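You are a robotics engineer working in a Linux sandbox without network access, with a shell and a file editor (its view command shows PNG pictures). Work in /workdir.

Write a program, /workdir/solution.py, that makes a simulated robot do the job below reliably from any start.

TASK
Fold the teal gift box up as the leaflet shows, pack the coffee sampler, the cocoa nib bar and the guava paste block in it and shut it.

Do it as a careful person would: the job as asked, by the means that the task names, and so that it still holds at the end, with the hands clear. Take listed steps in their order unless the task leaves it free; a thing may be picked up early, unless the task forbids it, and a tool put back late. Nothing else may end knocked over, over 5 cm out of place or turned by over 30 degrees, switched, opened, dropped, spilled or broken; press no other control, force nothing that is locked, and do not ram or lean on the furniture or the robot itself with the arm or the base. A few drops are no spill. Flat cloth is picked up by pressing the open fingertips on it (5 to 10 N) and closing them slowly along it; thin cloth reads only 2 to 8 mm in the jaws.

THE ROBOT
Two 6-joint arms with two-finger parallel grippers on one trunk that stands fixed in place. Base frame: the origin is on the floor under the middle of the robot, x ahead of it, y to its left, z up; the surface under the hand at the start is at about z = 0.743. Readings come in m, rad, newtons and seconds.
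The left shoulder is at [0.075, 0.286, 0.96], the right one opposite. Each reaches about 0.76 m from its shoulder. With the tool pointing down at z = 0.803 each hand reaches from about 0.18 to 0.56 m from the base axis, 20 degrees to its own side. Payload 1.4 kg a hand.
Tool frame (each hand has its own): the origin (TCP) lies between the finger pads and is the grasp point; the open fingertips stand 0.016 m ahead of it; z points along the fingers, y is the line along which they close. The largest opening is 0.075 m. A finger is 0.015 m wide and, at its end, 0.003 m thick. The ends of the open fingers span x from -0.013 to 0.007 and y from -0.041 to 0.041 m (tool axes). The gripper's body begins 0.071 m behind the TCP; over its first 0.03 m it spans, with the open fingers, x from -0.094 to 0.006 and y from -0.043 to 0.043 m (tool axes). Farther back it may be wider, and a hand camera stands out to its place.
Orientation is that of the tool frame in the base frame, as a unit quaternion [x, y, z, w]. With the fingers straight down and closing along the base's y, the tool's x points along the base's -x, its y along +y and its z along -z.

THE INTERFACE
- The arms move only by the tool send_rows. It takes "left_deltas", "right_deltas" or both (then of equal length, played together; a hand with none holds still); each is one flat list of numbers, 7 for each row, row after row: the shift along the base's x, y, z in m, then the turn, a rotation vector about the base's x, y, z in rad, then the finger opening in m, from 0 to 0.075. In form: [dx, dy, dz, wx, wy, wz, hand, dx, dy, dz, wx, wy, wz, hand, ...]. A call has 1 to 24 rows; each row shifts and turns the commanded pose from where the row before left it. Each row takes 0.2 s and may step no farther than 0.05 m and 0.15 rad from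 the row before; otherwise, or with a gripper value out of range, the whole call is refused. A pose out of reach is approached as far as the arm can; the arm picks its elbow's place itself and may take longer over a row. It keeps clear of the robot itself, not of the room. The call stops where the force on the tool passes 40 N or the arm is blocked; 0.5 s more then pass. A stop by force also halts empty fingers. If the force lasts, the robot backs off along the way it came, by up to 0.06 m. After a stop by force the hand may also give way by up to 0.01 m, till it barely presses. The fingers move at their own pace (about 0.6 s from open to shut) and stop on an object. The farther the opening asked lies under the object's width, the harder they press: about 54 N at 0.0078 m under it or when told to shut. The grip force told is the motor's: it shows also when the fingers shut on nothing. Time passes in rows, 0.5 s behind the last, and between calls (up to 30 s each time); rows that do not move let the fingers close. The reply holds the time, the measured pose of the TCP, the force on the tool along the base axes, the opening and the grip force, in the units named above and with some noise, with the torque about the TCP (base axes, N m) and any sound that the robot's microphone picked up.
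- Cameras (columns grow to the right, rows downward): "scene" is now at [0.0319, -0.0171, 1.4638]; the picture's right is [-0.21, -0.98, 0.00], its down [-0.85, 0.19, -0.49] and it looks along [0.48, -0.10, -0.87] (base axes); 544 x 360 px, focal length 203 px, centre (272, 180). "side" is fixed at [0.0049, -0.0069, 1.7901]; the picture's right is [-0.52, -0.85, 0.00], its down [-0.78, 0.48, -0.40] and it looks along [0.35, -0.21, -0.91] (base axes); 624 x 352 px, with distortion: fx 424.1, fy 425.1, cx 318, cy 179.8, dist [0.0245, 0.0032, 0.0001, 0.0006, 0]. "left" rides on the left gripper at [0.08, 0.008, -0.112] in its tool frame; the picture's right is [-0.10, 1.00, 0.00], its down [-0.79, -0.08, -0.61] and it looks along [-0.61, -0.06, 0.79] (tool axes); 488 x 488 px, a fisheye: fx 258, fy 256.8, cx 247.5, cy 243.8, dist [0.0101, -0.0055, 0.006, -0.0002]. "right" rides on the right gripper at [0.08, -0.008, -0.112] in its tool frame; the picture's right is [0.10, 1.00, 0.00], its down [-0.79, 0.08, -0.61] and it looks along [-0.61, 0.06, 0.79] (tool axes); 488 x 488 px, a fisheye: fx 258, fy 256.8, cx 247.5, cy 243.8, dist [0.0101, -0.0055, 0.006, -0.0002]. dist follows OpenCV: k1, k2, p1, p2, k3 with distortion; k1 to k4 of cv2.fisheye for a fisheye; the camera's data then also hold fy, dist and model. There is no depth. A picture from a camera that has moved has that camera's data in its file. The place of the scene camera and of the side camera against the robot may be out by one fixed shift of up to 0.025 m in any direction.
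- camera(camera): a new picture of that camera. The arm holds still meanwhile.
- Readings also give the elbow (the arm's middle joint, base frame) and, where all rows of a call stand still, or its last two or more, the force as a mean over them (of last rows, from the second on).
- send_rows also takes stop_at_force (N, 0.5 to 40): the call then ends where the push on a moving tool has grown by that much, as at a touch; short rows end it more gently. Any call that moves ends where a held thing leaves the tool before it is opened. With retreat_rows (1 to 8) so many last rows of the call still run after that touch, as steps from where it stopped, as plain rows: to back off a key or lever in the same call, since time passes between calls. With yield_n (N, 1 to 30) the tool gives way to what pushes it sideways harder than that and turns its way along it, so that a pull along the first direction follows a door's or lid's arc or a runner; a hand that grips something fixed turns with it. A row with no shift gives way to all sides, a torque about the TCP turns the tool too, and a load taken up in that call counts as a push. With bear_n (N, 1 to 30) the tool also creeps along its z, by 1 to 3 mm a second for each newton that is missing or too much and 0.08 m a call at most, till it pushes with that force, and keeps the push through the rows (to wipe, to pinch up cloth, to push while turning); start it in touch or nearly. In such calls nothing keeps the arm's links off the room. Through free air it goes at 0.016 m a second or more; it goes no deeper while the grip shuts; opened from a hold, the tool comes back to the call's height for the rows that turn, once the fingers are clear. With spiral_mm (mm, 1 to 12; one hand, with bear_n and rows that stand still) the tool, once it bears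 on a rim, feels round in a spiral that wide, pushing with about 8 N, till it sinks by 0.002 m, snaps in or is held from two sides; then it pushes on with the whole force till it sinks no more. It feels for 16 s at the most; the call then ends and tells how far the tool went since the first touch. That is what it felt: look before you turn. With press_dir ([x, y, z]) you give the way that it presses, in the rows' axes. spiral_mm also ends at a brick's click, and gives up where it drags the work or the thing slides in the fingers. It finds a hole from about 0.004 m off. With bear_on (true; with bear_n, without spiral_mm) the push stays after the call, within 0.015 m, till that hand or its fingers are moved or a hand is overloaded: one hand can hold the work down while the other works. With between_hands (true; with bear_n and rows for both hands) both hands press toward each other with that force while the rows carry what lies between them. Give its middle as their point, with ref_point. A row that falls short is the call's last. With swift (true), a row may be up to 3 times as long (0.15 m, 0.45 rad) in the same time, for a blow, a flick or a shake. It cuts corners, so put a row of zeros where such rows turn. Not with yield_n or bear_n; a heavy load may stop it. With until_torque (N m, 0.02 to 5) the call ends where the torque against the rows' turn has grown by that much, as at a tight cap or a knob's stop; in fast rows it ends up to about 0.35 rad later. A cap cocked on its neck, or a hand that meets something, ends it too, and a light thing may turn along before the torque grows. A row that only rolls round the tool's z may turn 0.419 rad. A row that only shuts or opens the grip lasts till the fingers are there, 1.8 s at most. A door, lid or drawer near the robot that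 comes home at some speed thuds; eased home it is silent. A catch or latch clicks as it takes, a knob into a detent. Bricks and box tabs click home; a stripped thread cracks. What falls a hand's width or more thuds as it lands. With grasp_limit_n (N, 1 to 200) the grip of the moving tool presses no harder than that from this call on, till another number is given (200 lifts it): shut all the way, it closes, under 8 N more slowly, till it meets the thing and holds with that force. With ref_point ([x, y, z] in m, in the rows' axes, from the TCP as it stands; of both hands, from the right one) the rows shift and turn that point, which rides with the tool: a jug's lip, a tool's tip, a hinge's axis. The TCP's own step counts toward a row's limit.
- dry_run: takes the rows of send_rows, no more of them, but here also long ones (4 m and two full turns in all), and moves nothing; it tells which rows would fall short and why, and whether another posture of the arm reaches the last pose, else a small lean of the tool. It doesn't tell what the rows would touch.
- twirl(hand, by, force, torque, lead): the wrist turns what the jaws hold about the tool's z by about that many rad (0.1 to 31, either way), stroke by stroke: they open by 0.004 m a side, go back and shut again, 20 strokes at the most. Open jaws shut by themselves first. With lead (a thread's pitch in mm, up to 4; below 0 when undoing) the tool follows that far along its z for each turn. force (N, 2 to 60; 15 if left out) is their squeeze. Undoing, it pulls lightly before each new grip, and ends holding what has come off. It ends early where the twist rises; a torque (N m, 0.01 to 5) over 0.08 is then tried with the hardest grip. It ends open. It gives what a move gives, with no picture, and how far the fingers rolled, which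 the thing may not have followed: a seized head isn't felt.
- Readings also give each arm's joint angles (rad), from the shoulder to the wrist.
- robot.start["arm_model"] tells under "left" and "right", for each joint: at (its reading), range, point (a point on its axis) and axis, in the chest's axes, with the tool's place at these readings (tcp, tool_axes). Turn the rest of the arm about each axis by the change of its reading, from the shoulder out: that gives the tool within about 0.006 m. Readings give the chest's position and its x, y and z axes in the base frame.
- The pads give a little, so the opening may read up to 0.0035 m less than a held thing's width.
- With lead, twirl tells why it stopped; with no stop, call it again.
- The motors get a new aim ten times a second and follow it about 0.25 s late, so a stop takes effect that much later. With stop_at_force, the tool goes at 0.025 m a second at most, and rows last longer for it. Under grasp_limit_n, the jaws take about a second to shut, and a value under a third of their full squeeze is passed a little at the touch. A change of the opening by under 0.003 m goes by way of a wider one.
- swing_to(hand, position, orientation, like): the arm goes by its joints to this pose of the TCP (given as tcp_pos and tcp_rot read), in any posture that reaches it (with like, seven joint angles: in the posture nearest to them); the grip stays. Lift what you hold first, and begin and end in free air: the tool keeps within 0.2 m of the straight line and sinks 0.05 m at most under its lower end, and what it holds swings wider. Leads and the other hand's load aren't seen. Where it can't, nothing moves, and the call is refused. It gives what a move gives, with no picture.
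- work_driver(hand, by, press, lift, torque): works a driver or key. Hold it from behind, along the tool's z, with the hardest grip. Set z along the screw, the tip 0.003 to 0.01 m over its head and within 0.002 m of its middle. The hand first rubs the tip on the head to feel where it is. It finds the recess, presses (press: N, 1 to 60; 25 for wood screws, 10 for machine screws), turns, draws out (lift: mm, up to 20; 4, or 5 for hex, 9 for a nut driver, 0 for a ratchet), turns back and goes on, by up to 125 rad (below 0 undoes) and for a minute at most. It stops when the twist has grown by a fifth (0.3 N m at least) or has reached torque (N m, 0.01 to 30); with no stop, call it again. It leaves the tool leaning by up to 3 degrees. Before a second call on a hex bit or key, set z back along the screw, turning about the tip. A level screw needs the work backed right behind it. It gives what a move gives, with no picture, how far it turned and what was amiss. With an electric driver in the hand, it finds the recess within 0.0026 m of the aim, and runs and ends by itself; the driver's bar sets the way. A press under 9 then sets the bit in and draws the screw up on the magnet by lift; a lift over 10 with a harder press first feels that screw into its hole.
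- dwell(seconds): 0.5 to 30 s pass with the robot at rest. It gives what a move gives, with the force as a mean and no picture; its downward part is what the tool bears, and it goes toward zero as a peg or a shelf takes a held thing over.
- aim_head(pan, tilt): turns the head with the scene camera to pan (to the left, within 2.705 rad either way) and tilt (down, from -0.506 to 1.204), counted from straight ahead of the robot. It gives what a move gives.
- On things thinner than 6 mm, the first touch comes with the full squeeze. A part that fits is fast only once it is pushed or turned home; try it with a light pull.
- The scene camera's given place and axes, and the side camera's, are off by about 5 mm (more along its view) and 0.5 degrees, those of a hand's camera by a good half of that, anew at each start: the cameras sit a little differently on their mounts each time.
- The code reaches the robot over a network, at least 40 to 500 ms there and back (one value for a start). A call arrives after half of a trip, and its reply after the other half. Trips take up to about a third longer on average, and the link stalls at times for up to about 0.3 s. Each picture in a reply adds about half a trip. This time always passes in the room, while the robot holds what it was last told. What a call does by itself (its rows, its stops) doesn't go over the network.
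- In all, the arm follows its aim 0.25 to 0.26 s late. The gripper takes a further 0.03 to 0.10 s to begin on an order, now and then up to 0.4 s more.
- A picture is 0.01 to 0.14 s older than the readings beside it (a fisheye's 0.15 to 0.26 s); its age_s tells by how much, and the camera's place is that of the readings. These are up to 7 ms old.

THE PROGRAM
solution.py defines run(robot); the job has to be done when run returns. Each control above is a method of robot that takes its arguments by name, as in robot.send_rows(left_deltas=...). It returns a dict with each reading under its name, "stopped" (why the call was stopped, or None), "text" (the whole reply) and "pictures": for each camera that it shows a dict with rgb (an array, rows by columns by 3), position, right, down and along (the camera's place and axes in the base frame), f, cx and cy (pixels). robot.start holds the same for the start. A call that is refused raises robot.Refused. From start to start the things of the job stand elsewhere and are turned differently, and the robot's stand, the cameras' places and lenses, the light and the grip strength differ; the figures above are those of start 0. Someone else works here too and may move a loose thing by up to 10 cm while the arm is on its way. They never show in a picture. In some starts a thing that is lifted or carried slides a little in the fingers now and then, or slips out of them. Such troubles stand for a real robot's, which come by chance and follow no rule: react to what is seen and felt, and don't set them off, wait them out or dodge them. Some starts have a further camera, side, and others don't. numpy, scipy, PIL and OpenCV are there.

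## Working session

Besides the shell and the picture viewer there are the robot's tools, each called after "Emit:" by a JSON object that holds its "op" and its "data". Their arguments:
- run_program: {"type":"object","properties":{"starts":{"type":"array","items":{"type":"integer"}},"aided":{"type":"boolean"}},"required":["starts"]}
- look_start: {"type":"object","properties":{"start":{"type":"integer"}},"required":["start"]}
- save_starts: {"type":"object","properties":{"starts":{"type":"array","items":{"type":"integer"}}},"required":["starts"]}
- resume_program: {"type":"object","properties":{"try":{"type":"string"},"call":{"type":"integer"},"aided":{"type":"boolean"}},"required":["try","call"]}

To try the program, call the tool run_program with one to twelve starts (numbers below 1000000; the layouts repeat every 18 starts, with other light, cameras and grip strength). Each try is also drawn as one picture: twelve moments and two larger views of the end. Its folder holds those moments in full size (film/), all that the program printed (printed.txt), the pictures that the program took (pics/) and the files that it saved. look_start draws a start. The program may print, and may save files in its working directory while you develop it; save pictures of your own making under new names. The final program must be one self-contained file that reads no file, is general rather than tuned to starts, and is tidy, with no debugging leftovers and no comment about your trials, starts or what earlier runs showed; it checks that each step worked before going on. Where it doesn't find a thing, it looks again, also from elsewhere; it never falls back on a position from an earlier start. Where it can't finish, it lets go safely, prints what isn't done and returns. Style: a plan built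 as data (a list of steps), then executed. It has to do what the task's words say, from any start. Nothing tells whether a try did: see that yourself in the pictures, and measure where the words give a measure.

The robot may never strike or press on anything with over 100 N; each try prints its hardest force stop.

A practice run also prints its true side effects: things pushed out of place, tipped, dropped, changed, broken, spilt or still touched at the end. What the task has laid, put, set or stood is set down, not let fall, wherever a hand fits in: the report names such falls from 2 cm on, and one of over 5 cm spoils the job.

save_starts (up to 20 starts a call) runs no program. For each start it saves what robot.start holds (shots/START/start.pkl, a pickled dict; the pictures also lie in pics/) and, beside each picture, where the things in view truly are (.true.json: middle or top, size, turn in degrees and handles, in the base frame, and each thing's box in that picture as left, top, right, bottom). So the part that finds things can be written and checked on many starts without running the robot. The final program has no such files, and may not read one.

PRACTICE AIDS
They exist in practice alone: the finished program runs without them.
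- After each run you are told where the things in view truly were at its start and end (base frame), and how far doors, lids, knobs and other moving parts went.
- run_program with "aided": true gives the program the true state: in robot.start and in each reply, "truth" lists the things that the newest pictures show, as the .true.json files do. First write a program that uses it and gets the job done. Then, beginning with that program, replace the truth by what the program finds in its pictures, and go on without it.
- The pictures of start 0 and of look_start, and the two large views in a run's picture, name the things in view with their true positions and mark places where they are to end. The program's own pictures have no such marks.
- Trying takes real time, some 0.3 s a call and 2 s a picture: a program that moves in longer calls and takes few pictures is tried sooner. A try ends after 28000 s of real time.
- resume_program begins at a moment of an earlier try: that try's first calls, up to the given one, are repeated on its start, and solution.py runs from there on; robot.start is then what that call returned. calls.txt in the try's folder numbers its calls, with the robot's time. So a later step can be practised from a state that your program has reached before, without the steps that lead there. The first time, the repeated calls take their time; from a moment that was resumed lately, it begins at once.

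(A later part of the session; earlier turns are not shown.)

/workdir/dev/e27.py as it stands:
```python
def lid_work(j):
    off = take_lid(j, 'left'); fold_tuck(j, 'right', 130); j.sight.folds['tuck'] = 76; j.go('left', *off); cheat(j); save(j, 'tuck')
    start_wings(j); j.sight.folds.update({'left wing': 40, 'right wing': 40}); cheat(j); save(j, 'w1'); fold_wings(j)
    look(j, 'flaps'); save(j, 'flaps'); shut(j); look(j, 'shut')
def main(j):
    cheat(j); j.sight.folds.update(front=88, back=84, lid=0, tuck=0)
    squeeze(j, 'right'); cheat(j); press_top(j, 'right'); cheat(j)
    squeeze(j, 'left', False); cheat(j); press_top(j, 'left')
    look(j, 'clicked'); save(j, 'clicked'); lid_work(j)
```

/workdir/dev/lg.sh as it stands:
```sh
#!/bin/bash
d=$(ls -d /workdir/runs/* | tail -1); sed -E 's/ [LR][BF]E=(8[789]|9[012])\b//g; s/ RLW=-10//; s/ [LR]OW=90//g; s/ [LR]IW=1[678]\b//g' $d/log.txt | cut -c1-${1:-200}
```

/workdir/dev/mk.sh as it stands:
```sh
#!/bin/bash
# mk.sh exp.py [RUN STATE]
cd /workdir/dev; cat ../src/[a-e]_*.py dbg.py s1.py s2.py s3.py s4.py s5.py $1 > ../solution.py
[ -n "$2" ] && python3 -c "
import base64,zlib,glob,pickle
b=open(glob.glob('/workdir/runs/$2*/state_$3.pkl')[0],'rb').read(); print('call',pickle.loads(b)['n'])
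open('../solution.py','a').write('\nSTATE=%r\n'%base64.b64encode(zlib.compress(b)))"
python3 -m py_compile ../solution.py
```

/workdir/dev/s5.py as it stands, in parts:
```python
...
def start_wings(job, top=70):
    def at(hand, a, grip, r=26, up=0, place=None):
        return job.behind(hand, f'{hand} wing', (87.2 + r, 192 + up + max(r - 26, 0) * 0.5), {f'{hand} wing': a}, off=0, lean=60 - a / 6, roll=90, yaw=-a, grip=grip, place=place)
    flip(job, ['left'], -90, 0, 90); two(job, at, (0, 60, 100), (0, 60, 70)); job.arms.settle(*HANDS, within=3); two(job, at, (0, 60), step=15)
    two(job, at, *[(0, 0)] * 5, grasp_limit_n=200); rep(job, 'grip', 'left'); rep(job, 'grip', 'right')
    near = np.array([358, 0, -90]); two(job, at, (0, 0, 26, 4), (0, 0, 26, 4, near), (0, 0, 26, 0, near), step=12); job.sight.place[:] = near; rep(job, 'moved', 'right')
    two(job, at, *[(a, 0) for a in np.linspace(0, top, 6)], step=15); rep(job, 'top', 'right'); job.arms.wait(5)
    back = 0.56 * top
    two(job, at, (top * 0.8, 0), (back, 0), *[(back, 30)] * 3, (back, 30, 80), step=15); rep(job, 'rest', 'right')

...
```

```bash
cd /workdir/dev; cat s1.py s2.py s3.py s4.py; cat e13.py e21.py e24.py | head -120
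```

```text
def ear_pinch(job, end, left):
    """Raises a wall by its right ear, gripped by the edges. Returns the way out."""
    def pinch(Z, press=0, nod=-4, gap=75, grip=75):
        return job.way('right', 118, end * 53.5, Z, roll=90, nod=end * nod, finger=-end, gap=gap, grip=grip, push=(0, 0, -press), floor=-9)
    rise = next(n for n in range(50, 0, -2) if job.arms.reaches('right', pinch(3, 0, n, 62), 0.15)); log('rise', rise)
    job.arms.move({'right': [pinch(90), pinch(20)], 'left': [left]})
    job.go('right', pinch(9), step=10); job.arms.settle('right')
    job.go('right', pinch(0), pinch(0), pinch(3, 22), step=10); rep(job, 'land', 'right', -end)
    job.go('right', *[pinch(3, 22, -4, 70, 0)] * 2, grasp_limit_n=15); rep(job, 'shut', 'right', -end)
    job.go('right', pinch(3, 20, 10, 66, 0), pinch(3, 11, 30, 62, 0), pinch(3, 8, rise, 62, 0)); rep(job, 'risen', 'right', -end)
    return rise, [pinch(4, 4, rise, 62), pinch(6, 0, rise), job.way('right', 135, end * 25, 40 + 30 * (end > 0), roll=90, nod=end * (rise - 15), finger=-end, gap=75), job.way('right', 230, 0, 130, roll=90, lean=20, gap=75)]

def front_wall(job, top=149):
    hand = 'left'; place = np.array([job.sight.place[0], 0, -90]); near = np.array([min(place[0], 330), 0, -90])
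    def at(a, gap=0, r=35, out=0, press=0, place=None):
        return job.way(hand, 55 + max(r - 60, 0) * 0.3, -61.5 - r * cos(a) - out * sin(a), 1.5 + r * sin(a) - out * cos(a), lean=42, roll=90, nod=90 - a, grip=gap, push=(0, 0, -press), place=place)
    a0 = np.interp(place[0], [300, 330, 365], [80, 72, 63])
    rise, leave = ear_pinch(job, -1, at(90, 75, 110, 25)); out = np.clip(64 * sin(a0 - rise) - 16, 0, 20)
    job.go(hand, at(a0 + 5, 75, 80, out + 10), at(a0, 75, 35, out), step=20); job.arms.settle(hand); rep(job, 'in', hand)
    job.go(hand, at(a0, 50, 35, out), at(a0, 25, 35, out * 0.6), at(a0, 0, 35), at(a0, 0, 35), grasp_limit_n=200); rep(job, 'grip', hand)
    job.go('right', *leave); rep(job, 'let go', hand)
    job.go(hand, at(90, r=46), at(90, r=46, place=near), step=15); job.sight.place[:] = near; job.arms.settle(hand); rep(job, '90', hand)
    job.go(hand, at(90, r=32), at(90, r=32), step=5); rep(job, 'down', hand); r = np.clip(job.tip(hand)[2] - 1, 30, 46); job.arms.trim[hand][:] = 0
    job.go(hand, *[at(a, r=r, press=(a - 90) / 30) for a in (105, 120, 135, top)]); rep(job, 'over', hand)
    job.arms.wait(10)
    job.go(hand, *[at(a, r=r) for a in (135, 120, 105, 88)]); rep(job, 'back', hand)
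    job.go(hand, at(88, r=r + 7), at(88, r=r + 7, place=place), step=15); job.sight.place[:] = place; job.arms.settle(hand); job.go(hand, at(88, r=r)); rep(job, 'placed', hand)
    job.go(hand, *[at(88, 45, r)] * 3, at(88, 45, 110)); rep(job, 'rest', hand)

def back_wall(job, top=149):
    over = np.array([400, 0, -90]); start = 62
    def grip(hand, angle, gap=0, back=0, press=0, out=0, place=None, up=0):
        r = 43 + up + max(back - 50, 0) * 0.5
        return job.way(hand, 133 + back, 61.5 + r * cos(angle) + out * sin(angle), 1.5 + r * sin(angle) - out * cos(angle) + np.interp(angle, [70, 90], [0, 1]),
                       lean=52, roll=90, nod=angle - 90, grip=gap, push=(0, 0, -press), place=place)
    job.go('left', job.way('left', 200, -20, 150, lean=40, roll=90, gap=75))
    rise, leave = ear_pinch(job, 1, grip('left', start + 10, 75, 110))
    job.go('left', grip('left', start, 75, 45), grip('left', start, 75), step=15); rep(job, 'in', 'left')
    job.go('left', *[grip('left', start)] * 2, grasp_limit_n=200); rep(job, 'grip', 'left')
    job.go('right', *leave); rep(job, 'let go', 'left')
    job.arms.move({'left': [grip('left', 88)], 'right': [grip('right', 88, 75, 110)]}); rep(job, '88', 'left')
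    job.go('right', grip('right', 88, 75), step=15)
    job.go('right', *[grip('right', 88)] * 2, grasp_limit_n=200); rep(job, 'both', 'right'); save(job, 'both')
    job.go('left', *[grip('left', 88, 25)] * 3); job.go('left', *[grip('left', 88)] * 2); rep(job, 'regrip', 'left')
    job.arms.move({h: [grip(h, 88, up=3), grip(h, 88, up=3, place=over)] for h in HANDS}, step=15); job.sight.place[:] = over; rep(job, 'moved', 'right')
    job.arms.move({h: [grip(h, a, press=(a - 88) / 30) for a in (105, 120, 135, top)] for h in HANDS}); rep(job, 'over', 'right')
    job.arms.wait(10)
    job.arms.move({h: [grip(h, b) for b in (130, 115, 100, 86)] for h in HANDS}); rep(job, 'back', 'right')
    job.arms.move({h: [grip(h, 86, 50)] * 3 + [grip(h, 86, 50, 70)] for h in HANDS}); rep(job, 'rest', 'right')

def ramp(x, xs, **lists):
    return {key: np.interp(x, xs, ys) for key, ys in lists.items()}

def holder(job, hand, X, Y, force, lean=40, nod=0):
    def at(Z, press=0, floor=3):
        return job.way(hand, X + max(Z, 0) * 0.3, Y - max(Z, 0) * sin(nod), Z, lean=lean, roll=90, nod=nod, floor=floor, push=(0, 0, -press))
    return [at(110), at(20)], [at(-9, 0, -1), at(-9, 0, -1), at(0, force)], [at(0), at(30), at(110)]

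EAR_TILTS = {1: dict(lean=[50, 50, 50, 49, 47, 40, 30, 30], nod=[8, 8, 15, 14, 20, 30, 30, 30], roll=[0, 10, 55, 78, 80, 80, 80, 80]),
             -1: dict(lean=[30, 33, 46, 48, 48, 48, 46, 40], nod=[32, 32, 22, 12, 3, 0, 0, -8], roll=[80, 80, 80, 80, 80, 75, 62, 60])}
def ear(job, hand, end, top=152):
    name = f"{hand} {'front' if end < 0 else 'back'} ear"
    def how(a): return ramp(a, [0, 25, 55, 80, 100, 115, 130, 145], **EAR_TILTS[end])
    def at(a, r=44, h=None, force=None, off=6):
        h = h or np.interp(a, [0, 75, 150], [17, 30, 13])
        return job.behind(hand, name, (95 + r, end * (61.5 + h)), {name: a}, np.clip(a / 45, 0, 9) if force is None else force, off, **how(a))
    job.go(hand, job.way(hand, 220, end * 60, 100, **how(0)), at(-15, 85, 25, 0, 9), at(-18, h=20, force=0, off=9))
    for a in (30, 60, 90, 120, 136, top):
        job.go(hand, at(a - 15), at(a), step=10); rep(job, f'{end}:{a}', hand)
    job.arms.wait(10)
    job.go(hand, at(130, h=16), at(110, h=18), at(90, h=20, force=0), at(72, h=22, force=0), job.way(hand, 190, end * 15, 80, **how(72)), step=12); rep(job, 'rest', hand)

def both_ears(job, hand):
    def at(X, gap, Z=14, force=0):
        return job.way(hand, X, 0, Z, lean=42, roll=90, nod=4, gap=gap, push=(-force, 0, 0))
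    job.go(hand, at(190, 60, 70), at(155, 60, 22))
    for X, gap in ((125, 56), (110, 40), (95, 32), (75, 40), (62, 56), (58, 75)):
        job.go(hand, at(X, gap, force=2), at(X, gap, force=2), step=10); rep(job, f'X{X}', hand)
    job.arms.settle(hand); job.arms.wait(10)
    job.go(hand, at(58, 40), at(58, 10), at(58, 10, 30), at(70, 10, 75), at(150, 10, 100), step=10); rep(job, 'rest2', hand)

def ears(job, hand):
    come, press, leave = holder(job, OTHER[hand], 45, 0, 12, lean=32, nod=10)
    job.go(OTHER[hand], *come); job.go(OTHER[hand], *press, step=10)
    ear(job, hand, 1); ear(job, hand, -1)
    job.go(OTHER[hand], *leave)

def roll(job, hand, pause=None):
    come, press, leave = holder(job, OTHER[hand], 45, 0, 12, lean=32)
    T = range(8)
    def at(t, spot=212, force=None, off=4):
        outer, bend = np.interp(t, T, [0, 25, 55, 85, 90, 90, 90, 90]), np.interp(t, T, [0, 32, 50, 70, 100, 130, 155, 175])
        folds = {f'{hand} outer': outer, f'{hand} top': bend / 2, f'{hand} inner': bend / 2}
        how = ramp(t, T, nod=[12, 20, 25, 25, 25, 25, 25, 25], lean=[56, 50, 32, 12, 3, 0, 0, 0], gap=[0, 0, 0, 0, 62, 52, 34, 18], force=[0, 1, 1.5, 2, 2.5, 2, 1, 0])
        if force is not None: how['force'] = force
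        return job.behind(hand, f'{hand} inner', (spot, -5), folds, off=off, finger=-1, floor=5, **how)
    job.arms.move({hand: [at(0, 255, off=-90), at(0, 250, off=-20)], OTHER[hand]: come}); job.go(OTHER[hand], *press, step=10)
    job.go(hand, at(0, 245, off=-3), at(0, off=-3), step=10); rep(job, 'under', hand, -1)
    for t in range(1, 8):
        job.go(hand, at(t - 0.5), at(t), step=10); rep(job, f'roll{t}', hand, -1)
        if pause: pause(t)
    w = job.way(hand, 94.5, -5, 22, nod=25, grip=0)
    job.go(hand, w, w, w, grasp_limit_n=200); rep(job, 'click', hand, -1)
    job.go(hand, *[w._replace(grip=30)] * 3, job.way(hand, 94.5, -40, 100, nod=25, grip=30)); rep(job, 'rest', hand, -1)
    job.go(OTHER[hand], *leave)

def drag(job, goal, press=10):
    """Both hands press on the flat blank and slide it to a new place."""
    start = job.sight.place.copy(); change = np.r_[goal[:2] - start[:2], wrap(goal[2] - start[2])]
    def spot(hand, t):
        return start[:2] + 1.15 * change[:2] * t + rot_z(change[2] * (t - 0.5))[:2, :2] @ [0, -SIDE[hand] * 100]
    def at(hand, t, Z, force=0, pull=0, floor=0):
        x, y = spot(hand, t); along = spot(hand, t + 0.01) - (x, y); along /= np.linalg.norm(along)
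        way = job.way(hand, 0, 0, Z, nod=np.interp(x, [450, 600], [0, 30]), lean=8, place=(x, y, -90), floor=floor)
        return way._replace(push=np.r_[along * force * pull, -force])
    job.arms.move({h: [at(h, 0, 90), at(h, 0, 12)] for h in HANDS}, step=45)
    job.arms.move({h: [at(h, 0, -1, floor=-9), at(h, 0, 3, press)] for h in HANDS}, step=10)
    job.arms.move({h: [at(h, t, 3, press, 0.35) for t in np.linspace(0, 1, 5)] for h in HANDS}, step=12); job.arms.settle(*HANDS, within=4); rep(job, 'slid', 'right')
    job.arms.move({h: [at(h, 1, 3, press)] for h in HANDS})
    for h in HANDS: job.arms.trim[h][:] = 0
    job.arms.move({h: [at(h, 1, 6), at(h, 1, 20), at(h, 1, 90)] for h in HANDS})
    job.sight.place[:] = start + change


def pinch(job, hand, X, Y, axis, sign, most, length, now, hold=9, meanwhile=None, low=-3.2, **how):
    span, press = 7 + length * cos(now), np.interp(now, [4, 18], [20, 12])
    def at(Z, press=0, tilt=low, gap=75, grip=None):
        return job.way(hand, X, Y, Z, gap=gap, grip=grip, push=(0, 0, -press), floor=-9, **{axis: sign * tilt}, **how)
    rise = next(n for n in range(most, 0, -2) if job.arms.reaches(hand, at(3, 0, n, span), 0.1))
    job.go(hand, at(90), at(25))
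    job.go(hand, at(9), step=10); job.arms.settle(hand)
    job.go(hand, at(-1), at(-1), at(3, press), step=10); rep(job, 'land', hand, how['finger'])
    grip = span - 15
    job.go(hand, *[at(3, press, low, span, grip)] * 4, grasp_limit_n=15); gap = job.arms.opening(hand); rep(job, f'shut {grip:.0f}', hand, how['finger'])
    job.go(hand, at(3, press, 8, gap, grip), at(3, 10, rise, gap - 3, grip), step=10 if now > 8 else 30); rep(job, f'risen {rise}', hand, how['finger'])
    if now > 22 and sign < 0:
        gap, grip = grip - 8, grip - 12; job.go(hand, *[at(3, 10, rise, gap, grip)] * 2); rep(job, 'more', hand, how['finger'])
    if meanwhile: meanwhile(now + rise - 8)
    else: job.arms.wait(hold)
    low = rise if meanwhile else max(rise - 0.4 * (now + rise) - 2, 0); out = at(3, 0, low); out = out._replace(p=out.p - out.R[:, 2] * 30 + [0, 0, 25])
    job.go(hand, at(3, 10, low, gap, grip), step=10)
    job.go(hand, at(3, 10, low, (gap + 75) / 2), *[at(3, 10, low)] * 2, at(4, 0, low), out, at(80, 0, low * 0.4)); rep(job, 'rest', hand, how['finger'])
    job.arms.trim[hand][:] = 0

def leave(job, hand):
    way = job.arms.way[hand]; job.go(hand, way._replace(p=way.p + [0, 0, 70]), job.way(hand, 260, -30, 170, gap=75), step=40)

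def front_wall(job, top=149):
    hand = 'left'; near = np.array([332, 0, -90]); far = np.array([400, 0, -90])
    def at(a, gap=0, r=35, out=0, press=0, place=None):
        return job.way(hand, 55 + max(r - 60, 0) * 0.3, -61.5 - r * cos(a) - out * sin(a), 1.5 + r * sin(a) - out * cos(a), lean=42, roll=90, nod=90 - a, grip=gap, push=(0, 0, -press), place=place)
    a0 = min(job.sight.folds['front'] + 30, 88)
    job.go(hand, at(90, 75, 120, 25), at(a0, 75, 85, 12), at(a0, 75, 42, 12), step=20); job.arms.settle(hand); rep(job, 'in', hand)
    job.go(hand, at(a0, 50, 42, 12), at(a0, 25, 40, 6), at(a0, 0, 36), at(a0, 0, 36), grasp_limit_n=200); rep(job, 'grip', hand)
    job.go(hand, at(90, r=46), at(90, r=46, place=near), step=15); job.sight.place[:] = near; job.arms.settle(hand); rep(job, '90', hand)
    job.go(hand, at(90, r=32), at(90, r=32), step=5); rep(job, 'down', hand); r = np.clip(job.tip(hand)[2] - 1, 30, 46); job.arms.trim[hand][:] = 0
    job.go(hand, *[at(a, r=r, press=(a - 90) / 8) for a in (105, 120, 135, top)]); rep(job, 'over', hand)
    job.arms.wait(10)
    job.go(hand, *[at(a, r=r) for a in (135, 120, 105, 88)]); rep(job, 'back', hand)
    job.go(hand, *[at(88, 45, r)] * 3, at(88, 45, 110)); rep(job, 'rest', hand)

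def back_wall(job, top=148):
    over = np.array([410, 0, -90]); start = np.clip(job.sight.folds['back'] + 28, 62, 88)
    def grip(hand, angle, gap=0, back=0, press=0, out=0, place=None, up=0):
        r = 43 + up + max(back - 50, 0) * 0.5
        return job.way(hand, 133 + back, 61.5 + r * cos(angle) + out * sin(angle), 1.5 + r * sin(angle) - out * cos(angle) + np.interp(angle, [70, 90], [0, 1]),
                       lean=52, roll=90, nod=angle - 90, grip=gap, push=(0, 0, -press), place=place)
    def both(*specs, **k): job.arms.move({h: [grip(h, *s) if type(s) is tuple else grip(h, **s) for s in specs] for h in HANDS}, **k)
    def take(angle):
        job.go('left', grip('left', angle, 75, 45), grip('left', angle, 75), step=15); rep(job, 'in', 'left')
        job.go('left', *[grip('left', angle)] * 2, grasp_limit_n=200); rep(job, 'grip', 'left')
    job.go('left', job.way('left', 220, -20, 150, lean=40, roll=90, gap=75), grip('left', 80, 75, 100))
    pinch(job, 'right', 118, 53.5, 'nod', 1, 52, 62, job.sight.folds['back'], meanwhile=take, roll=90, finger=-1); rep(job, 'let go', 'left')
    job.arms.move({'left': [grip('left', 88)], 'right': [job.way('right', 220, 20, 130, lean=30, roll=90, gap=75), grip('right', 88, 75, 100)]}); rep(job, '88', 'left')
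    job.go('right', grip('right', 88, 75), step=15)
    job.go('right', *[grip('right', 88)] * 2, grasp_limit_n=200); rep(job, 'both', 'right')
    job.go('left', *[grip('left', 88, 25)] * 3, *[grip('left', 88)] * 4); rep(job, 'regrip', 'left')
    both(dict(angle=88, up=3), dict(angle=88, up=3, place=over), step=15); job.sight.place[:] = over; rep(job, 'moved', 'right')
    both(*[(a, 0, 0, (a - 88) / 30) for a in (105, 120, 135, top)]); rep(job, 'over', 'right')
    job.arms.wait(10)
    both((130,), (115,), (100,), (86,)); rep(job, 'back', 'right')
    both(*[(86, 50)] * 3, (86, 50, 70)); rep(job, 'rest', 'right')
def ear_grip(job, hand, end, grip=50, up=0, wall=90, press=0):
    inward, high = 40, 24
    Y, Z = 61.5 + high * cos(wall) - inward * sin(wall), 1.5 + high * sin(wall) + inward * cos(wall)
    nod = (40 if end > 0 else 22) - end * (90 - wall)
    return job.way(hand, 94, end * Y - up * sin(nod) * 0.6, Z + up, nod=nod, grip=grip, push=(0, 0, -press))
def square(job):
    ends = {'left': 1, 'right': -1}; walls = {'left': job.sight.folds['back'], 'right': job.sight.folds['front']}
    def both(*specs, **k): job.arms.move({h: [ear_grip(job, h, ends[h], **{'wall': walls[h], **s}) for s in specs] for h in HANDS}, **k)
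    both(dict(up=90), dict(up=45)); job.arms.settle(*HANDS); both(dict(), step=15); job.arms.settle(*HANDS); rep(job, 'in', 'left'); rep(job, 'in', 'right')
    both(*[dict(grip=0)] * 4, grasp_limit_n=200); rep(job, 'grip', 'left'); rep(job, 'grip', 'right')
    both(dict(grip=0, wall=91, press=3), dict(grip=0, wall=92, press=6), step=8); rep(job, 'up', 'left'); rep(job, 'up', 'right')
    job.go('right', *[ear_grip(job, 'right', -1, 40)] * 3, ear_grip(job, 'right', -1, 40, 70)); rep(job, 'off', 'right')
def roll(job, hand):
    T = range(8)
    def at(t, off=4, **own):
        outer, bend = np.interp(t, T, [0, 25, 55, 85, 90, 90, 90, 90]), np.interp(t, T, [0, 32, 42, 52, 62, 95, 125, 150])
        folds = {f'{hand} outer': outer, f'{hand} top': max(bend - 50, bend / 4), f'{hand} inner': min(50, bend * 0.75)}
        how = {**ramp(t, T, nod=[12, 20, 25, 25, 25, 25, 25, 25], lean=[56, 50, 32, 15, 12, 3, 0, 0], gap=[0, 0, 0, 0, 44, 48, 44, 34],
                      force=[0, 1, 1.5, 2, 2.5, 3, 3, 2], spot=[212, 212, 204, 194, 194, 200, 208, 216]), **own}
        return job.behind(hand, f'{hand} inner', (how.pop('spot'), -5), folds, off=off, finger=-1, floor=8, **how)
    job.go(hand, at(0, -90, spot=255), at(0, -20, spot=250))
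    job.go(hand, at(0, -3, spot=245), at(0, -3), step=10); rep(job, 'under', hand, -1)
    for t in range(1, 8):
        job.go(hand, at(t - 0.5), at(t), step=8); rep(job, f'roll{t}', hand, -1)
    job.arms.wait(4); rep(job, 'waited', hand, -1); home(job, hand)
def home(job, hand):
    def at(Z, gap, f=0, grip=None, Y=22, nod=42): return job.way(hand, 100 + (gap - 10) / 6, Y, Z, nod=nod, gap=gap, grip=grip, finger=1, push=(0, 0, -f))
    job.go(hand, at(24, 32, Y=10, nod=35), at(24, 26), step=8); rep(job, 'deep', hand, 1)
    job.go(hand, at(24, 18), *[at(24, 10, grip=0)] * 7, grasp_limit_n=9); rep(job, 'squeezed', hand, 1)
    for f in (0, 8, 15, 22):
        job.go(hand, at(16, 10, f, 0), at(16, 10, f, 0)); rep(job, f'palm{f}', hand, 1)
        if 'click' in job.arms.reply['text']: break
    job.go(hand, at(16, 10, 22, 0)); rep(job, 'more', hand, 1)
    job.go(hand, *[at(18, 10, 4, 0)] * 2, grasp_limit_n=30)
def let_go(job, hand):
    w = job.arms.way[hand]; w = w._replace(grip=32, push=np.zeros(3))
    job.go(hand, w, w, w, w._replace(p=w.p - w.R[:, 2] * 80)); rep(job, 'rest', hand, -1)
def ears(job, hand):
    come, press, leave = holder(job, OTHER[hand], 45, 0, 12, lean=32, nod=10)
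    job.go(OTHER[hand], *come); job.go(OTHER[hand], *press, step=10)
    ear(job, hand, 1, 142); cheat(job); ear(job, hand, -1, 140); cheat(job)
    job.go(OTHER[hand], *leave)

def main(j):
    W=j.way; j.park(); j.find_blank(); log(j.sight.note,j.sight.place)
    j.calibrate([((130,-20,150),dict(lean=10)),((110,40,110),dict(lean=25,roll=70))],place=(340,0,-90)); log(j.sight.note,j.sight.place); gauge(j)
    h='right'; goal=np.array([350.,0,-90])
    j.go('left',W('left',260,0,150,gap=75,place=goal),step=45)
    j.go(h,W(h,0,0,40,gap=75)); j.go(h,W(h,0,0,3,gap=75),W(h,0,0,3,gap=75,push=(0,0,-8)),step=12); rep(j,'press',h)
    d=rot_z(-90).T@np.r_[(goal-j.sight.place)[:2],0]; d*=3/np.linalg.norm(d)
    j.go(h,W(h,0,0,3,gap=75,push=d+(0,0,-8)),W(h,0,0,3,gap=75,push=d+(0,0,-8),place=goal),step=12); rep(j,'drag',h)
    p,R=j.arms.pose(h); j.go(h,Way(p,R,75,np.zeros(3)),Way(p+[0,0,60],R,75,np.zeros(3))); rep(j,'up',h)
    j.sight.box_moved(20,4); cheat(j)
    j.calibrate([((110,-40,130),dict(lean=5)),((170,0,50),dict(lean=-10)),((90,-90,60),dict(lean=20,roll=90)),((120,90,60),dict(lean=35,nod=15))]); log(j.sight.note,j.sight.place); gauge(j)
    j.go('left',W('left',260,0,150,gap=75),step=45)
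    j.go(h,W(h,45,-54.5,25,roll=90,gap=75,finger=1)); save(j,'cal'); snap(j,h,'above')
    P=dict(roll=90,gap=75,finger=1,nod=2.3)
    j.go(h,W(h,45,-54.5,3,**P),W(h,45,-54.5,3,push=(0,0,-20),**P),step=8); rep(j,'land',h,1); log(j.tip(h,-1)); snap(j,h,'land')
    P.update(gap=71,grip=0)
    j.go(h,W(h,45,-54.5,3,push=(0,0,-20),**P),W(h,45,-54.5,3,push=(0,0,-20),**P),grasp_limit_n=12); j.arms.reply=j.robot.dwell(seconds=1); rep(j,'shut',h,1); log(j.robot.last['right_grip_force']); snap(j,h,'shut')
    for n in(-4,-10,-20,-30,-40):
        P.update(nod=n); j.go(h,W(h,45,-54.5,3,push=(0,0,-20),**P)); rep(j,f'nod{n}',h,1)
    snap(j,h,'top'); P.update(grip=75)
    j.go(h,W(h,45,-54.5,3,push=(0,0,-5),**P),W(h,45,-54.5,3,push=(0,0,-5),**P),W(h,45,-75,50,**P)); rep(j,'rest',h,1); snap(j,h,'rest')
def away(j, hand): j.go(hand, j.way(hand, 260, -30, 170, gap=75), step=45)
def sides(j):
    j.sight.folds = dict.fromkeys(list(PANELS)[1:], 0.0); cheat(j)
    for h in HANDS:
        away(j, OTHER[h]); pinch_up(j, h, 160, 0, 70, dict(lean=-42), finger=-1); cheat(j)
    away(j, 'right'); save(j, 'sides')
def fw(j): front_wall(j); j.sight.folds['front'] = 85; cheat(j); save(j, 'fw'); snap(j, 'scene', 'fw')
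def bw(j): back_wall(j); j.sight.folds['back'] = 83; cheat(j); save(j, 'bw')
def ears2(j):
    for h in ('right', 'left'):
        ears(j, h); cheat(j); save(j, 'ears' + h[0]); snap(j, 'scene', 'ears')
def rolls(j):
    for h in ('right', 'left'):
        roll(j, h); cheat(j); save(j, 'roll' + h[0]); snap(j, 'scene', 'roll')
def main(j):
    sides(j); fw(j); bw(j); ears2(j); rolls(j)
def away(j, hand): j.go(hand, j.way(hand, 260, -30, 170, gap=75), step=45)
def backp(j, rest, most):
    for k in range(4):
        a = j.sight.folds['back']
        if a > rest: break
        pinch(j, 'right', 118, 53.5, 'nod', 1, int(min(56, most - a)), 62, a, roll=90, finger=-1); cheat(j)
    leave(j, 'right')
def b1(j):
    away(j, 'left'); backp(j, 30, 78); look(j, 'b1'); save(j, 'b1')
    drag(j, np.array([370, 0, -90])); look(j, 'out'); save(j, 'out')
def f1(j):
    for k in range(5):
        a = j.sight.folds['front']
        if a > 42: break
        pinch(j, 'left', 62, -54.5, 'nod', -1, 44, 64, a, roll=90, finger=1); cheat(j)
    leave(j, 'left'); look(j, 'f1'); save(j, 'f1')
def f2(j): front_wall(j); look(j, 'fw'); save(j, 'fw')
def b2(j): backp(j, 42, 78); look(j, 'b2'); save(j, 'b2')
def b3(j): back_wall(j); look(j, 'bw'); save(j, 'bw')
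def ears2(j):
    for h in ('right', 'left'):
        ears(j, h); look(j, 'ears' + h[0]); save(j, 'ears' + h[0])
def rolls(j):
    for h in ('right', 'left'):
        roll(j, h); look(j, 'roll' + h[0]); save(j, 'roll' + h[0])
def main(j):
    j.sight.folds.update(front=85, back=80); ears2(j); rolls(j)
```

```bash
cd /workdir/dev; sed -i 's/near = np.array(\[358, 0, -90\])/near = np.array([345, 0, -90])/' s5.py; ./mk.sh e27.py 049 rolled
```

```text
call 298
```

Emit:
{"op": "resume_program", "data": {"try": "049_start4", "call": 298, "aided": true}}

```text
start 4: the program ran to its end; ended at 875 s after 39 calls; force stops 0; side effects: none; picture: runs/051_start4/film.png
truly, at the start (base frame, m): teal gift box middle [0.388, -0.04, 0.744], turned -82.0 degrees; coffee sampler middle [0.506, 0.228, 0.753], turned -143.0 degrees; teal gift box inside top [0.392, -0.039, 0.746], turned -82.0 degrees; cocoa nib bar middle [0.626, 0.323, 0.751], turned -95.0 degrees; guava paste block middle [0.291, -0.434, 0.751], turned -54.0 degrees; teal gift box right front ear middle [0.313, -0.174, 0.744], turned to -0.0 degrees (shut 90.0, open 0.0); teal gift box front wall middle [0.295, -0.052, 0.744], turned to 0.0 degrees (shut 90.0, open 0.0); teal gift box right outer wall middle [0.406, -0.169, 0.744], turned to -0.0 degrees (shut 90.0, open 0.0); teal gift box right wall top middle [0.411, -0.205, 0.744], turned to 0.0 degrees (shut 90.0, open 0.0); teal gift box right inner wall middle [0.416, -0.24, 0.744], turned to 0.0 degrees (shut 90.0, open 0.0); teal gift box right back ear middle [0.497, -0.148, 0.744], turned to 0.0 degrees (shut 90.0, open 0.0); teal gift box left front ear middle [0.28, 0.069, 0.744], turned to -0.0 degrees (shut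 90.0, open 0.0); teal gift box back wall middle [0.482, -0.026, 0.744], turned to -0.0 degrees (shut 90.0, open 0.0); teal gift box left outer wall middle [0.37, 0.09, 0.745], turned to 0.0 degrees (shut 90.0, open 0.0); teal gift box left wall top middle [0.365, 0.126, 0.745], turned to 0.0 degrees (shut 90.0, open 0.0); teal gift box left back ear middle [0.463, 0.095, 0.744], turned to 0.0 degrees (shut 90.0, open 0.0)
truly, at the end (base frame, m): teal gift box middle [0.233, 0.163, 0.805], turned -124.0 degrees; coffee sampler middle [0.506, 0.223, 0.753], turned -144.0 degrees; teal gift box inside top [0.235, 0.162, 0.802], turned -124.0 degrees; cocoa nib bar middle [0.626, 0.323, 0.751], turned -95.0 degrees; guava paste block middle [0.291, -0.434, 0.751], turned -54.0 degrees; teal gift box right wall top middle [0.199, 0.02, 0.823], turned to 49.1 degrees (shut 90.0, open 0.0); teal gift box left wall top middle [0.353, 0.248, 0.818], turned to 48.5 degrees (shut 90.0, open 0.0); teal gift box right outer wall middle [0.187, 0.051, 0.815], turned to 51.5 degrees (shut 90.0, open 0.0); teal gift box right front ear middle [0.197, 0.072, 0.852], turned to 86.9 degrees (shut 90.0, open 0.0); teal gift box left outer wall middle [0.319, 0.248, 0.81], turned to 52.2 degrees (shut 90.0, open 0.0); teal gift box right inner wall middle [0.227, 0.038, 0.827], turned to 59.9 degrees (shut 90.0, open 0.0); teal gift box left inner wall middle [0.348, 0.215, 0.823], turned to 57.5 degrees (shut 90.0, open 0.0); teal gift box right back ear middle [0.218, 0.055, 0.776], turned to 85.2 degrees (shut 90.0, open 0.0); teal gift box left back ear middle [0.326, 0.216, 0.773], turned to 85.8 degrees (shut 90.0, open 0.0); teal gift box front wall middle [0.243, 0.157, 0.876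], turned to 84.7 degrees (shut 90.0, open 0.0); teal gift box right lid wing middle [0.289, -0.01, 0.747], turned to -6.3 degrees (shut 90.0, open 0.0)
truly, parts that move: teal gift box right front ear turns from 90 (shut) to 0 (open) degrees: -0 at the start, -0 to 86.9 on the way, 86.9 at the end; teal gift box front wall turns from 90 (shut) to 0 (open) degrees: 0 at the start, 0 to 90.9 on the way, 84.7 at the end; teal gift box right outer wall turns from 90 (shut) to 0 (open) degrees: -0 at the start, -0 to 90.2 on the way, 51.5 at the end; teal gift box right wall top turns from 90 (shut) to 0 (open) degrees: 0 at the start, 0 to 70.5 on the way, 49.1 at the end; teal gift box right inner wall turns from 90 (shut) to 0 (open) degrees: 0 at the start, 0 to 114.7 on the way, 59.9 at the end; teal gift box right back ear turns from 90 (shut) to 0 (open) degrees: 0 at the start, 0 to 85.2 on the way, 85.2 at the end; teal gift box left front ear turns from 90 (shut) to 0 (open) degrees: -0 at the start, -0 to 89.9 on the way, 89.9 at the end; teal gift box back wall turns from 90 (shut) to 0 (open) degrees: -0 at the start, -0 to 85.1 on the way, 74.6 at the end
```

```bash
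cd /workdir/dev; ./lg.sh
```

```text
301 squeezed r[92 20 34] g8 F[ 1 -3  2] box[416 -11 -91] BW=85 FW=91 LIW=105 LWT=70 RIW=115 RWT=65
302 eased r[91 22 34] g11 F[ 2 -3  2] box[417 -10 -91] BW=83 FW=91 LIW=105 LWT=70 RIW=108 RWT=69
303 palm0 r[91 22 22] g9 F[ 1 -1  6] box[418 -10 -91] BW=83 FW=91 LIW=104 LWT=71 RIW=110 RWT=70
304 palm10 r[90 18 19] g12 F[-1  2 12] box[418 -11 -91] BW=83 FW=91 LIW=104 LWT=71 RIW=107 RWT=70
305 palm20 r[93 14 14] g12 F[ 0  0 23] box[417 -11 -91] BW=83 FW=91 LIW=104 LWT=71 RIW=107 RWT=70
306 palm28 r[93 10  9] g12 F[ 0  2 30] box[417 -11 -91] tilt1 z0.745 BW=83 FW=91 LIW=104 LWT=71 RIW=107 RWT=70
308 out r[ 95 -36 111] g26 F[-1  4 -3] box[417 -13 -91] BW=83 FW=91 LIW=104 LWT=71 RIW=107 RWT=70
313 p8 r[ 91 -13  68] g0 F[ 1  1 10] box[417 -13 -91] BW=83 FW=91 LIW=104 LWT=71 RIW=107 RWT=70
314 p16 r[ 91 -14  67] g0 F[ 3 -2 17] box[417 -13 -91] BW=83 FW=91 LIW=104 LWT=71 RIW=107 RWT=70
315 p26 r[ 92 -17  65] g0 F[ 1  0 25] box[417 -13 -91] BW=83 FW=91 LIW=103 LWT=71 RIW=106 RWT=70
320 squeezed l[93 20 33] g8 F[-2 -4  2] box[416 -13 -92] BW=83 FW=91 LIW=112 LWT=68 RIW=107 RWT=70
321 out l[ 95 -38 107] g26 F[ 4  5 -2] box[366  14 -87] tilt21 z0.782 BW=83 FW=91 LIW=87 LOW=88 LWT=69 RIW=107 RWT=70
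  !326 t=853 heard: click, click
326 p8 l[91  5 75] g13 F[-1  8 18] box[ 269  130 -169] tilt43 z0.791 BW=84 FW=91 LIW=100 LWT=80 lid=-2 RIW=107 RWT=70
327 p16 l[93  2 64] g15 F[-3 11 20] box[ 267  129 -169] tilt44 z0.787 BW=84 FW=91 LIW=100 LWT=81 lid=-3 RIW=107 RWT=70
328 p26 l[95  0 59] g15 F[-3 11 27] box[ 266  129 -169] tilt44 z0.786 BW=84 FW=91 LIW=99 LWT=81 lid=-3 RIW=107 RWT=70
334 look clicked  box[ 233  163 -124] tilt73 z0.805 FW=85 LBE=86 LIW=58 LOW=52 LWT=48 RBE=85 RIW=60 ROW=52 RWT=49
== state clicked at call 334 t=872
unreachable [(3, array([381., 411., 937.]), [-0.31, 0.58, 1.27, 1.56, 1.39, -1.24]), (4, array([380., 406., 940.]), [-0.32, 0.66, 1.16, 1.67, 1.33, -1.22])] 25
EXC Trouble('the left hand cannot reach') ['main:963', 'lid_work:956', 'take_lid:869', 'flip:864', 'move:220']
334 exc l[266 -40 168] g75 F[ 6 -4 -2] box[ 233  163 -124] tilt73 z0.805 FW=85 LBE=86 LIW=58 LOW=52 LWT=48 RBE=85 RIW=60 ROW=52 RWT=49
   other finger [330.6  -2.5 167.9]
335 exc r[265 -37 170] g75 F[ 2  3 -1] box[ 233  163 -124] tilt73 z0.805 FW=85 LBE=86 LIW=58 LOW=52 LWT=48 RBE=85 RIW=60 ROW=52 RWT=49
   other finger [330.1   0.4 169.7]
end t= 871.5
```

```bash
cd /workdir/runs; grep -l click */log.txt; for f in $(grep -l "heard: click" */log.txt | head -3); do echo == $f; grep -B14 -A8 "heard: click" $f | sed -E 's/ [LR][BF]E=(8[0-9]|9[012])\b//g' | cut -c1-150; done; echo; grep -E "squeezed|palm|more|deep|rest" 049*/log.txt | sed -E 's/ [LR][BF]E=(8[0-9]|9[012])\b//g' | cut -c1-150
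```

```text
043_start4/log.txt
044_start4/log.txt
045_start4/log.txt
046_start4/log.txt
047_start4/log.txt
050_start4/log.txt
051_start4/log.txt
== 047_start4/log.txt
  !286 t=759 heard: click, click
286 p8 l[94 -5 72] g0 F[-3 -4 13] box[393 -10 -91] BW=84 FW=86 LIW=99 LOW=90 LWT=80 RWT=46
287 p15 l[94 -6 71] g0 F[ 0  0 19] box[393 -10 -91] BW=84 FW=86 LIW=98 LOW=90 LWT=81 RWT=46
288 p25 l[ 98 -11  65] g0 F[ 1  0 28] box[393 -10 -91] BW=84 FW=86 LIW=94 LOW=90 LWT=85 RWT=46
289 off l[ 93  -4 110] g0 F[ 0 -1 -2] box[393 -10 -91] BW=84 FW=86 LIW=93 LOW=90 LWT=86 RWT=46
291 held l[94  5 23] g9 F[-2 -3  6] box[393 -10 -92] BW=84 FW=86 LIW=94 LOW=90 LWT=86 RWT=46
292 over r[142  -1  38] g75 F[2 1 3] box[393 -10 -92] FW=86 LIW=94 LOW=90 LWT=86 RIW=66 ROW=51 RWT=46
293 up r[104  -5  61] g62 F[ 7 -6  7] box[393 -10 -92] LIW=94 LOW=90 LWT=86 RBE=132 RIW=76 RLW=-10 ROW=82 RWT=37
294 t6 r[92  5 61] g40 F[ 2 -4 19] box[400  -3 -90] LIW=94 LOW=90 LWT=86 RBE=133 RIW=109 RLW=-10 ROW=87 RWT=2
== 051_start4/log.txt
301 squeezed r[92 20 34] g8 F[ 1 -3  2] box[416 -11 -91] BW=85 FW=91 LIW=105 LOW=90 LWT=70 RIW=115 RLW=-10 ROW=90 RWT=65
302 eased r[91 22 34] g11 F[ 2 -3  2] box[417 -10 -91] BW=83 FW=91 LIW=105 LOW=90 LWT=70 RIW=108 RLW=-10 ROW=90 RWT=69
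303 palm0 r[91 22 22] g9 F[ 1 -1  6] box[418 -10 -91] BW=83 FW=91 LIW=104 LOW=90 LWT=71 RIW=110 RLW=-10 ROW=90 RWT=70
304 palm10 r[90 18 19] g12 F[-1  2 12] box[418 -11 -91] BW=83 FW=91 LIW=104 LOW=90 LWT=71 RIW=107 RLW=-10 ROW=90 RWT=70
305 palm20 r[93 14 14] g12 F[ 0  0 23] box[417 -11 -91] BW=83 FW=91 LIW=104 LOW=90 LWT=71 RIW=107 RLW=-10 ROW=90 RWT=70
306 palm28 r[93 10  9] g12 F[ 0  2 30] box[417 -11 -91] tilt1 z0.745 BW=83 FW=91 LIW=104 LOW=90 LWT=71 RIW=107 RLW=-10 ROW=90 RWT=70
308 out r[ 95 -36 111] g26 F[-1  4 -3] box[417 -13 -91] BW=83 FW=91 LIW=104 LOW=90 LWT=71 RIW=107 RLW=-10 ROW=90 RWT=70
313 p8 r[ 91 -13  68] g0 F[ 1  1 10] box[417 -13 -91] BW=83 FW=91 LIW=104 LOW=90 LWT=71 RIW=107 RLW=-10 ROW=90 RWT=70
314 p16 r[ 91 -14  67] g0 F[ 3 -2 17] box[417 -13 -91] BW=83 FW=91 LIW=104 LOW=90 LWT=71 RIW=107 RLW=-10 ROW=90 RWT=70
315 p26 r[ 92 -17  65] g0 F[ 1  0 25] box[417 -13 -91] BW=83 FW=91 LIW=103 LOW=90 LWT=71 RIW=106 RLW=-10 ROW=90 RWT=70
320 squeezed l[93 20 33] g8 F[-2 -4  2] box[416 -13 -92] BW=83 FW=91 LIW=112 LOW=90 LWT=68 RIW=107 RLW=-10 ROW=90 RWT=70
321 out l[ 95 -38 107] g26 F[ 4  5 -2] box[366  14 -87] tilt21 z0.782 BW=83 FW=91 LIW=87 LOW=88 LWT=69 RIW=107 RLW=-10 ROW=90 RWT=70
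  !326 t=853 heard: click, click
326 p8 l[91  5 75] g13 F[-1  8 18] box[ 269  130 -169] tilt43 z0.791 BW=84 FW=91 LIW=100 LOW=90 LWT=80 lid=-2 RIW=107 ROW=90 RWT=70
327 p16 l[93  2 64] g15 F[-3 11 20] box[ 267  129 -169] tilt44 z0.787 BW=84 FW=91 LIW=100 LOW=90 LWT=81 lid=-3 RIW=107 ROW=90 RWT=70
328 p26 l[95  0 59] g15 F[-3 11 27] box[ 266  129 -169] tilt44 z0.786 BW=84 FW=91 LIW=99 LOW=90 LWT=81 lid=-3 RIW=107 ROW=90 RWT=70
334 look clicked  box[ 233  163 -124] tilt73 z0.805 FW=85 LIW=58 LOW=52 LWT=48 RIW=60 ROW=52 RWT=49
== state clicked at call 334 t=872
unreachable [(3, array([381., 411., 937.]), [-0.31, 0.58, 1.27, 1.56, 1.39, -1.24]), (4, array([380., 406., 940.]), [-0.32, 0.66, 1.16, 1.67, 1.33, -1
EXC Trouble('the left hand cannot reach') ['main:963', 'lid_work:956', 'take_lid:869', 'flip:864', 'move:220']
334 exc l[266 -40 168] g75 F[ 6 -4 -2] box[ 233  163 -124] tilt73 z0.805 FW=85 LIW=58 LOW=52 LWT=48 RIW=60 ROW=52 RWT=49

265 deep r[96 18 23] g26 F[1 0 4] box[413  -2 -89] BW=85 RIW=68 ROW=89 RWT=94
266 squeezed r[96 18 24] g23 F[-5  1 -1] box[413  -2 -89] BW=85 RIW=74 ROW=89 RWT=90
267 palm0 r[96 19 23] g23 F[ 2 -8  8] box[413  -2 -89] BW=85 RIW=74 ROW=89 RWT=90
268 palm8 r[96 18 20] g23 F[ 0 -5 14] box[413  -2 -89] BW=85 RIW=75 ROW=89 RWT=90
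269 palm15 r[97 16 16] g24 F[ 1 -2 18] box[413  -2 -89] BW=85 RIW=75 ROW=89 RWT=90
270 palm22 r[98 13  8] g24 F[ 0  0 22] box[413  -2 -89] BW=85 RIW=77 ROW=89 RWT=88
271 more r[98 13  8] g25 F[ 0 -1 22] box[413  -2 -89] BW=85 RIW=77 ROW=89 RWT=88
273 rest l[ 78 -33  83] g32 F[ 3  3 -4] box[413  -2 -89] tilt1 z0.745 BW=85 FW=91 RIW=108 ROW=90 RWT=72
284 deep l[95 14 21] g26 F[3 1 3] box[418  -7 -92] FW=91 LIW=67 LOW=89 LWT=95 RIW=108 ROW=90 RWT=72
285 squeezed l[94 15 21] g24 F[5 0 0] box[418  -8 -92] FW=91 LIW=76 LOW=89 LWT=89 RIW=108 ROW=90 RWT=72
286 palm0 l[94 16 20] g24 F[ 1 -4  8] box[419  -8 -92] FW=91 LIW=76 LOW=89 LWT=89 RIW=108 ROW=90 RWT=72
287 palm8 l[95 16 17] g24 F[ 1 -3 14] box[419  -8 -92] FW=91 LIW=76 LOW=89 LWT=89 RIW=108 ROW=90 RWT=72
288 palm15 l[96 14 13] g25 F[ 1 -2 18] box[419  -8 -92] FW=91 LIW=76 LOW=89 LWT=88 RIW=108 ROW=90 RWT=72
289 palm22 l[99 10  8] g24 F[ 2 -2 24] box[419  -8 -92] FW=91 LIW=77 LOW=89 LWT=88 RIW=108 ROW=90 RWT=72
290 more l[99 10  8] g24 F[ 0 -2 25] box[419  -8 -93] FW=91 LIW=77 LOW=89 LWT=88 RIW=108 ROW=90 RWT=72
292 rest l[ 79 -32  75] g32 F[ 1  4 -3] box[417  -8 -92] BW=85 LIW=105 LOW=90 LWT=70 RIW=108 ROW=90 RWT=72
293 rest r[ 78 -30  80] g32 F[-3  5 -3] box[416 -10 -91] FW=91 LIW=105 LOW=90 LWT=70 RIW=109 ROW=90 RWT=70
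```

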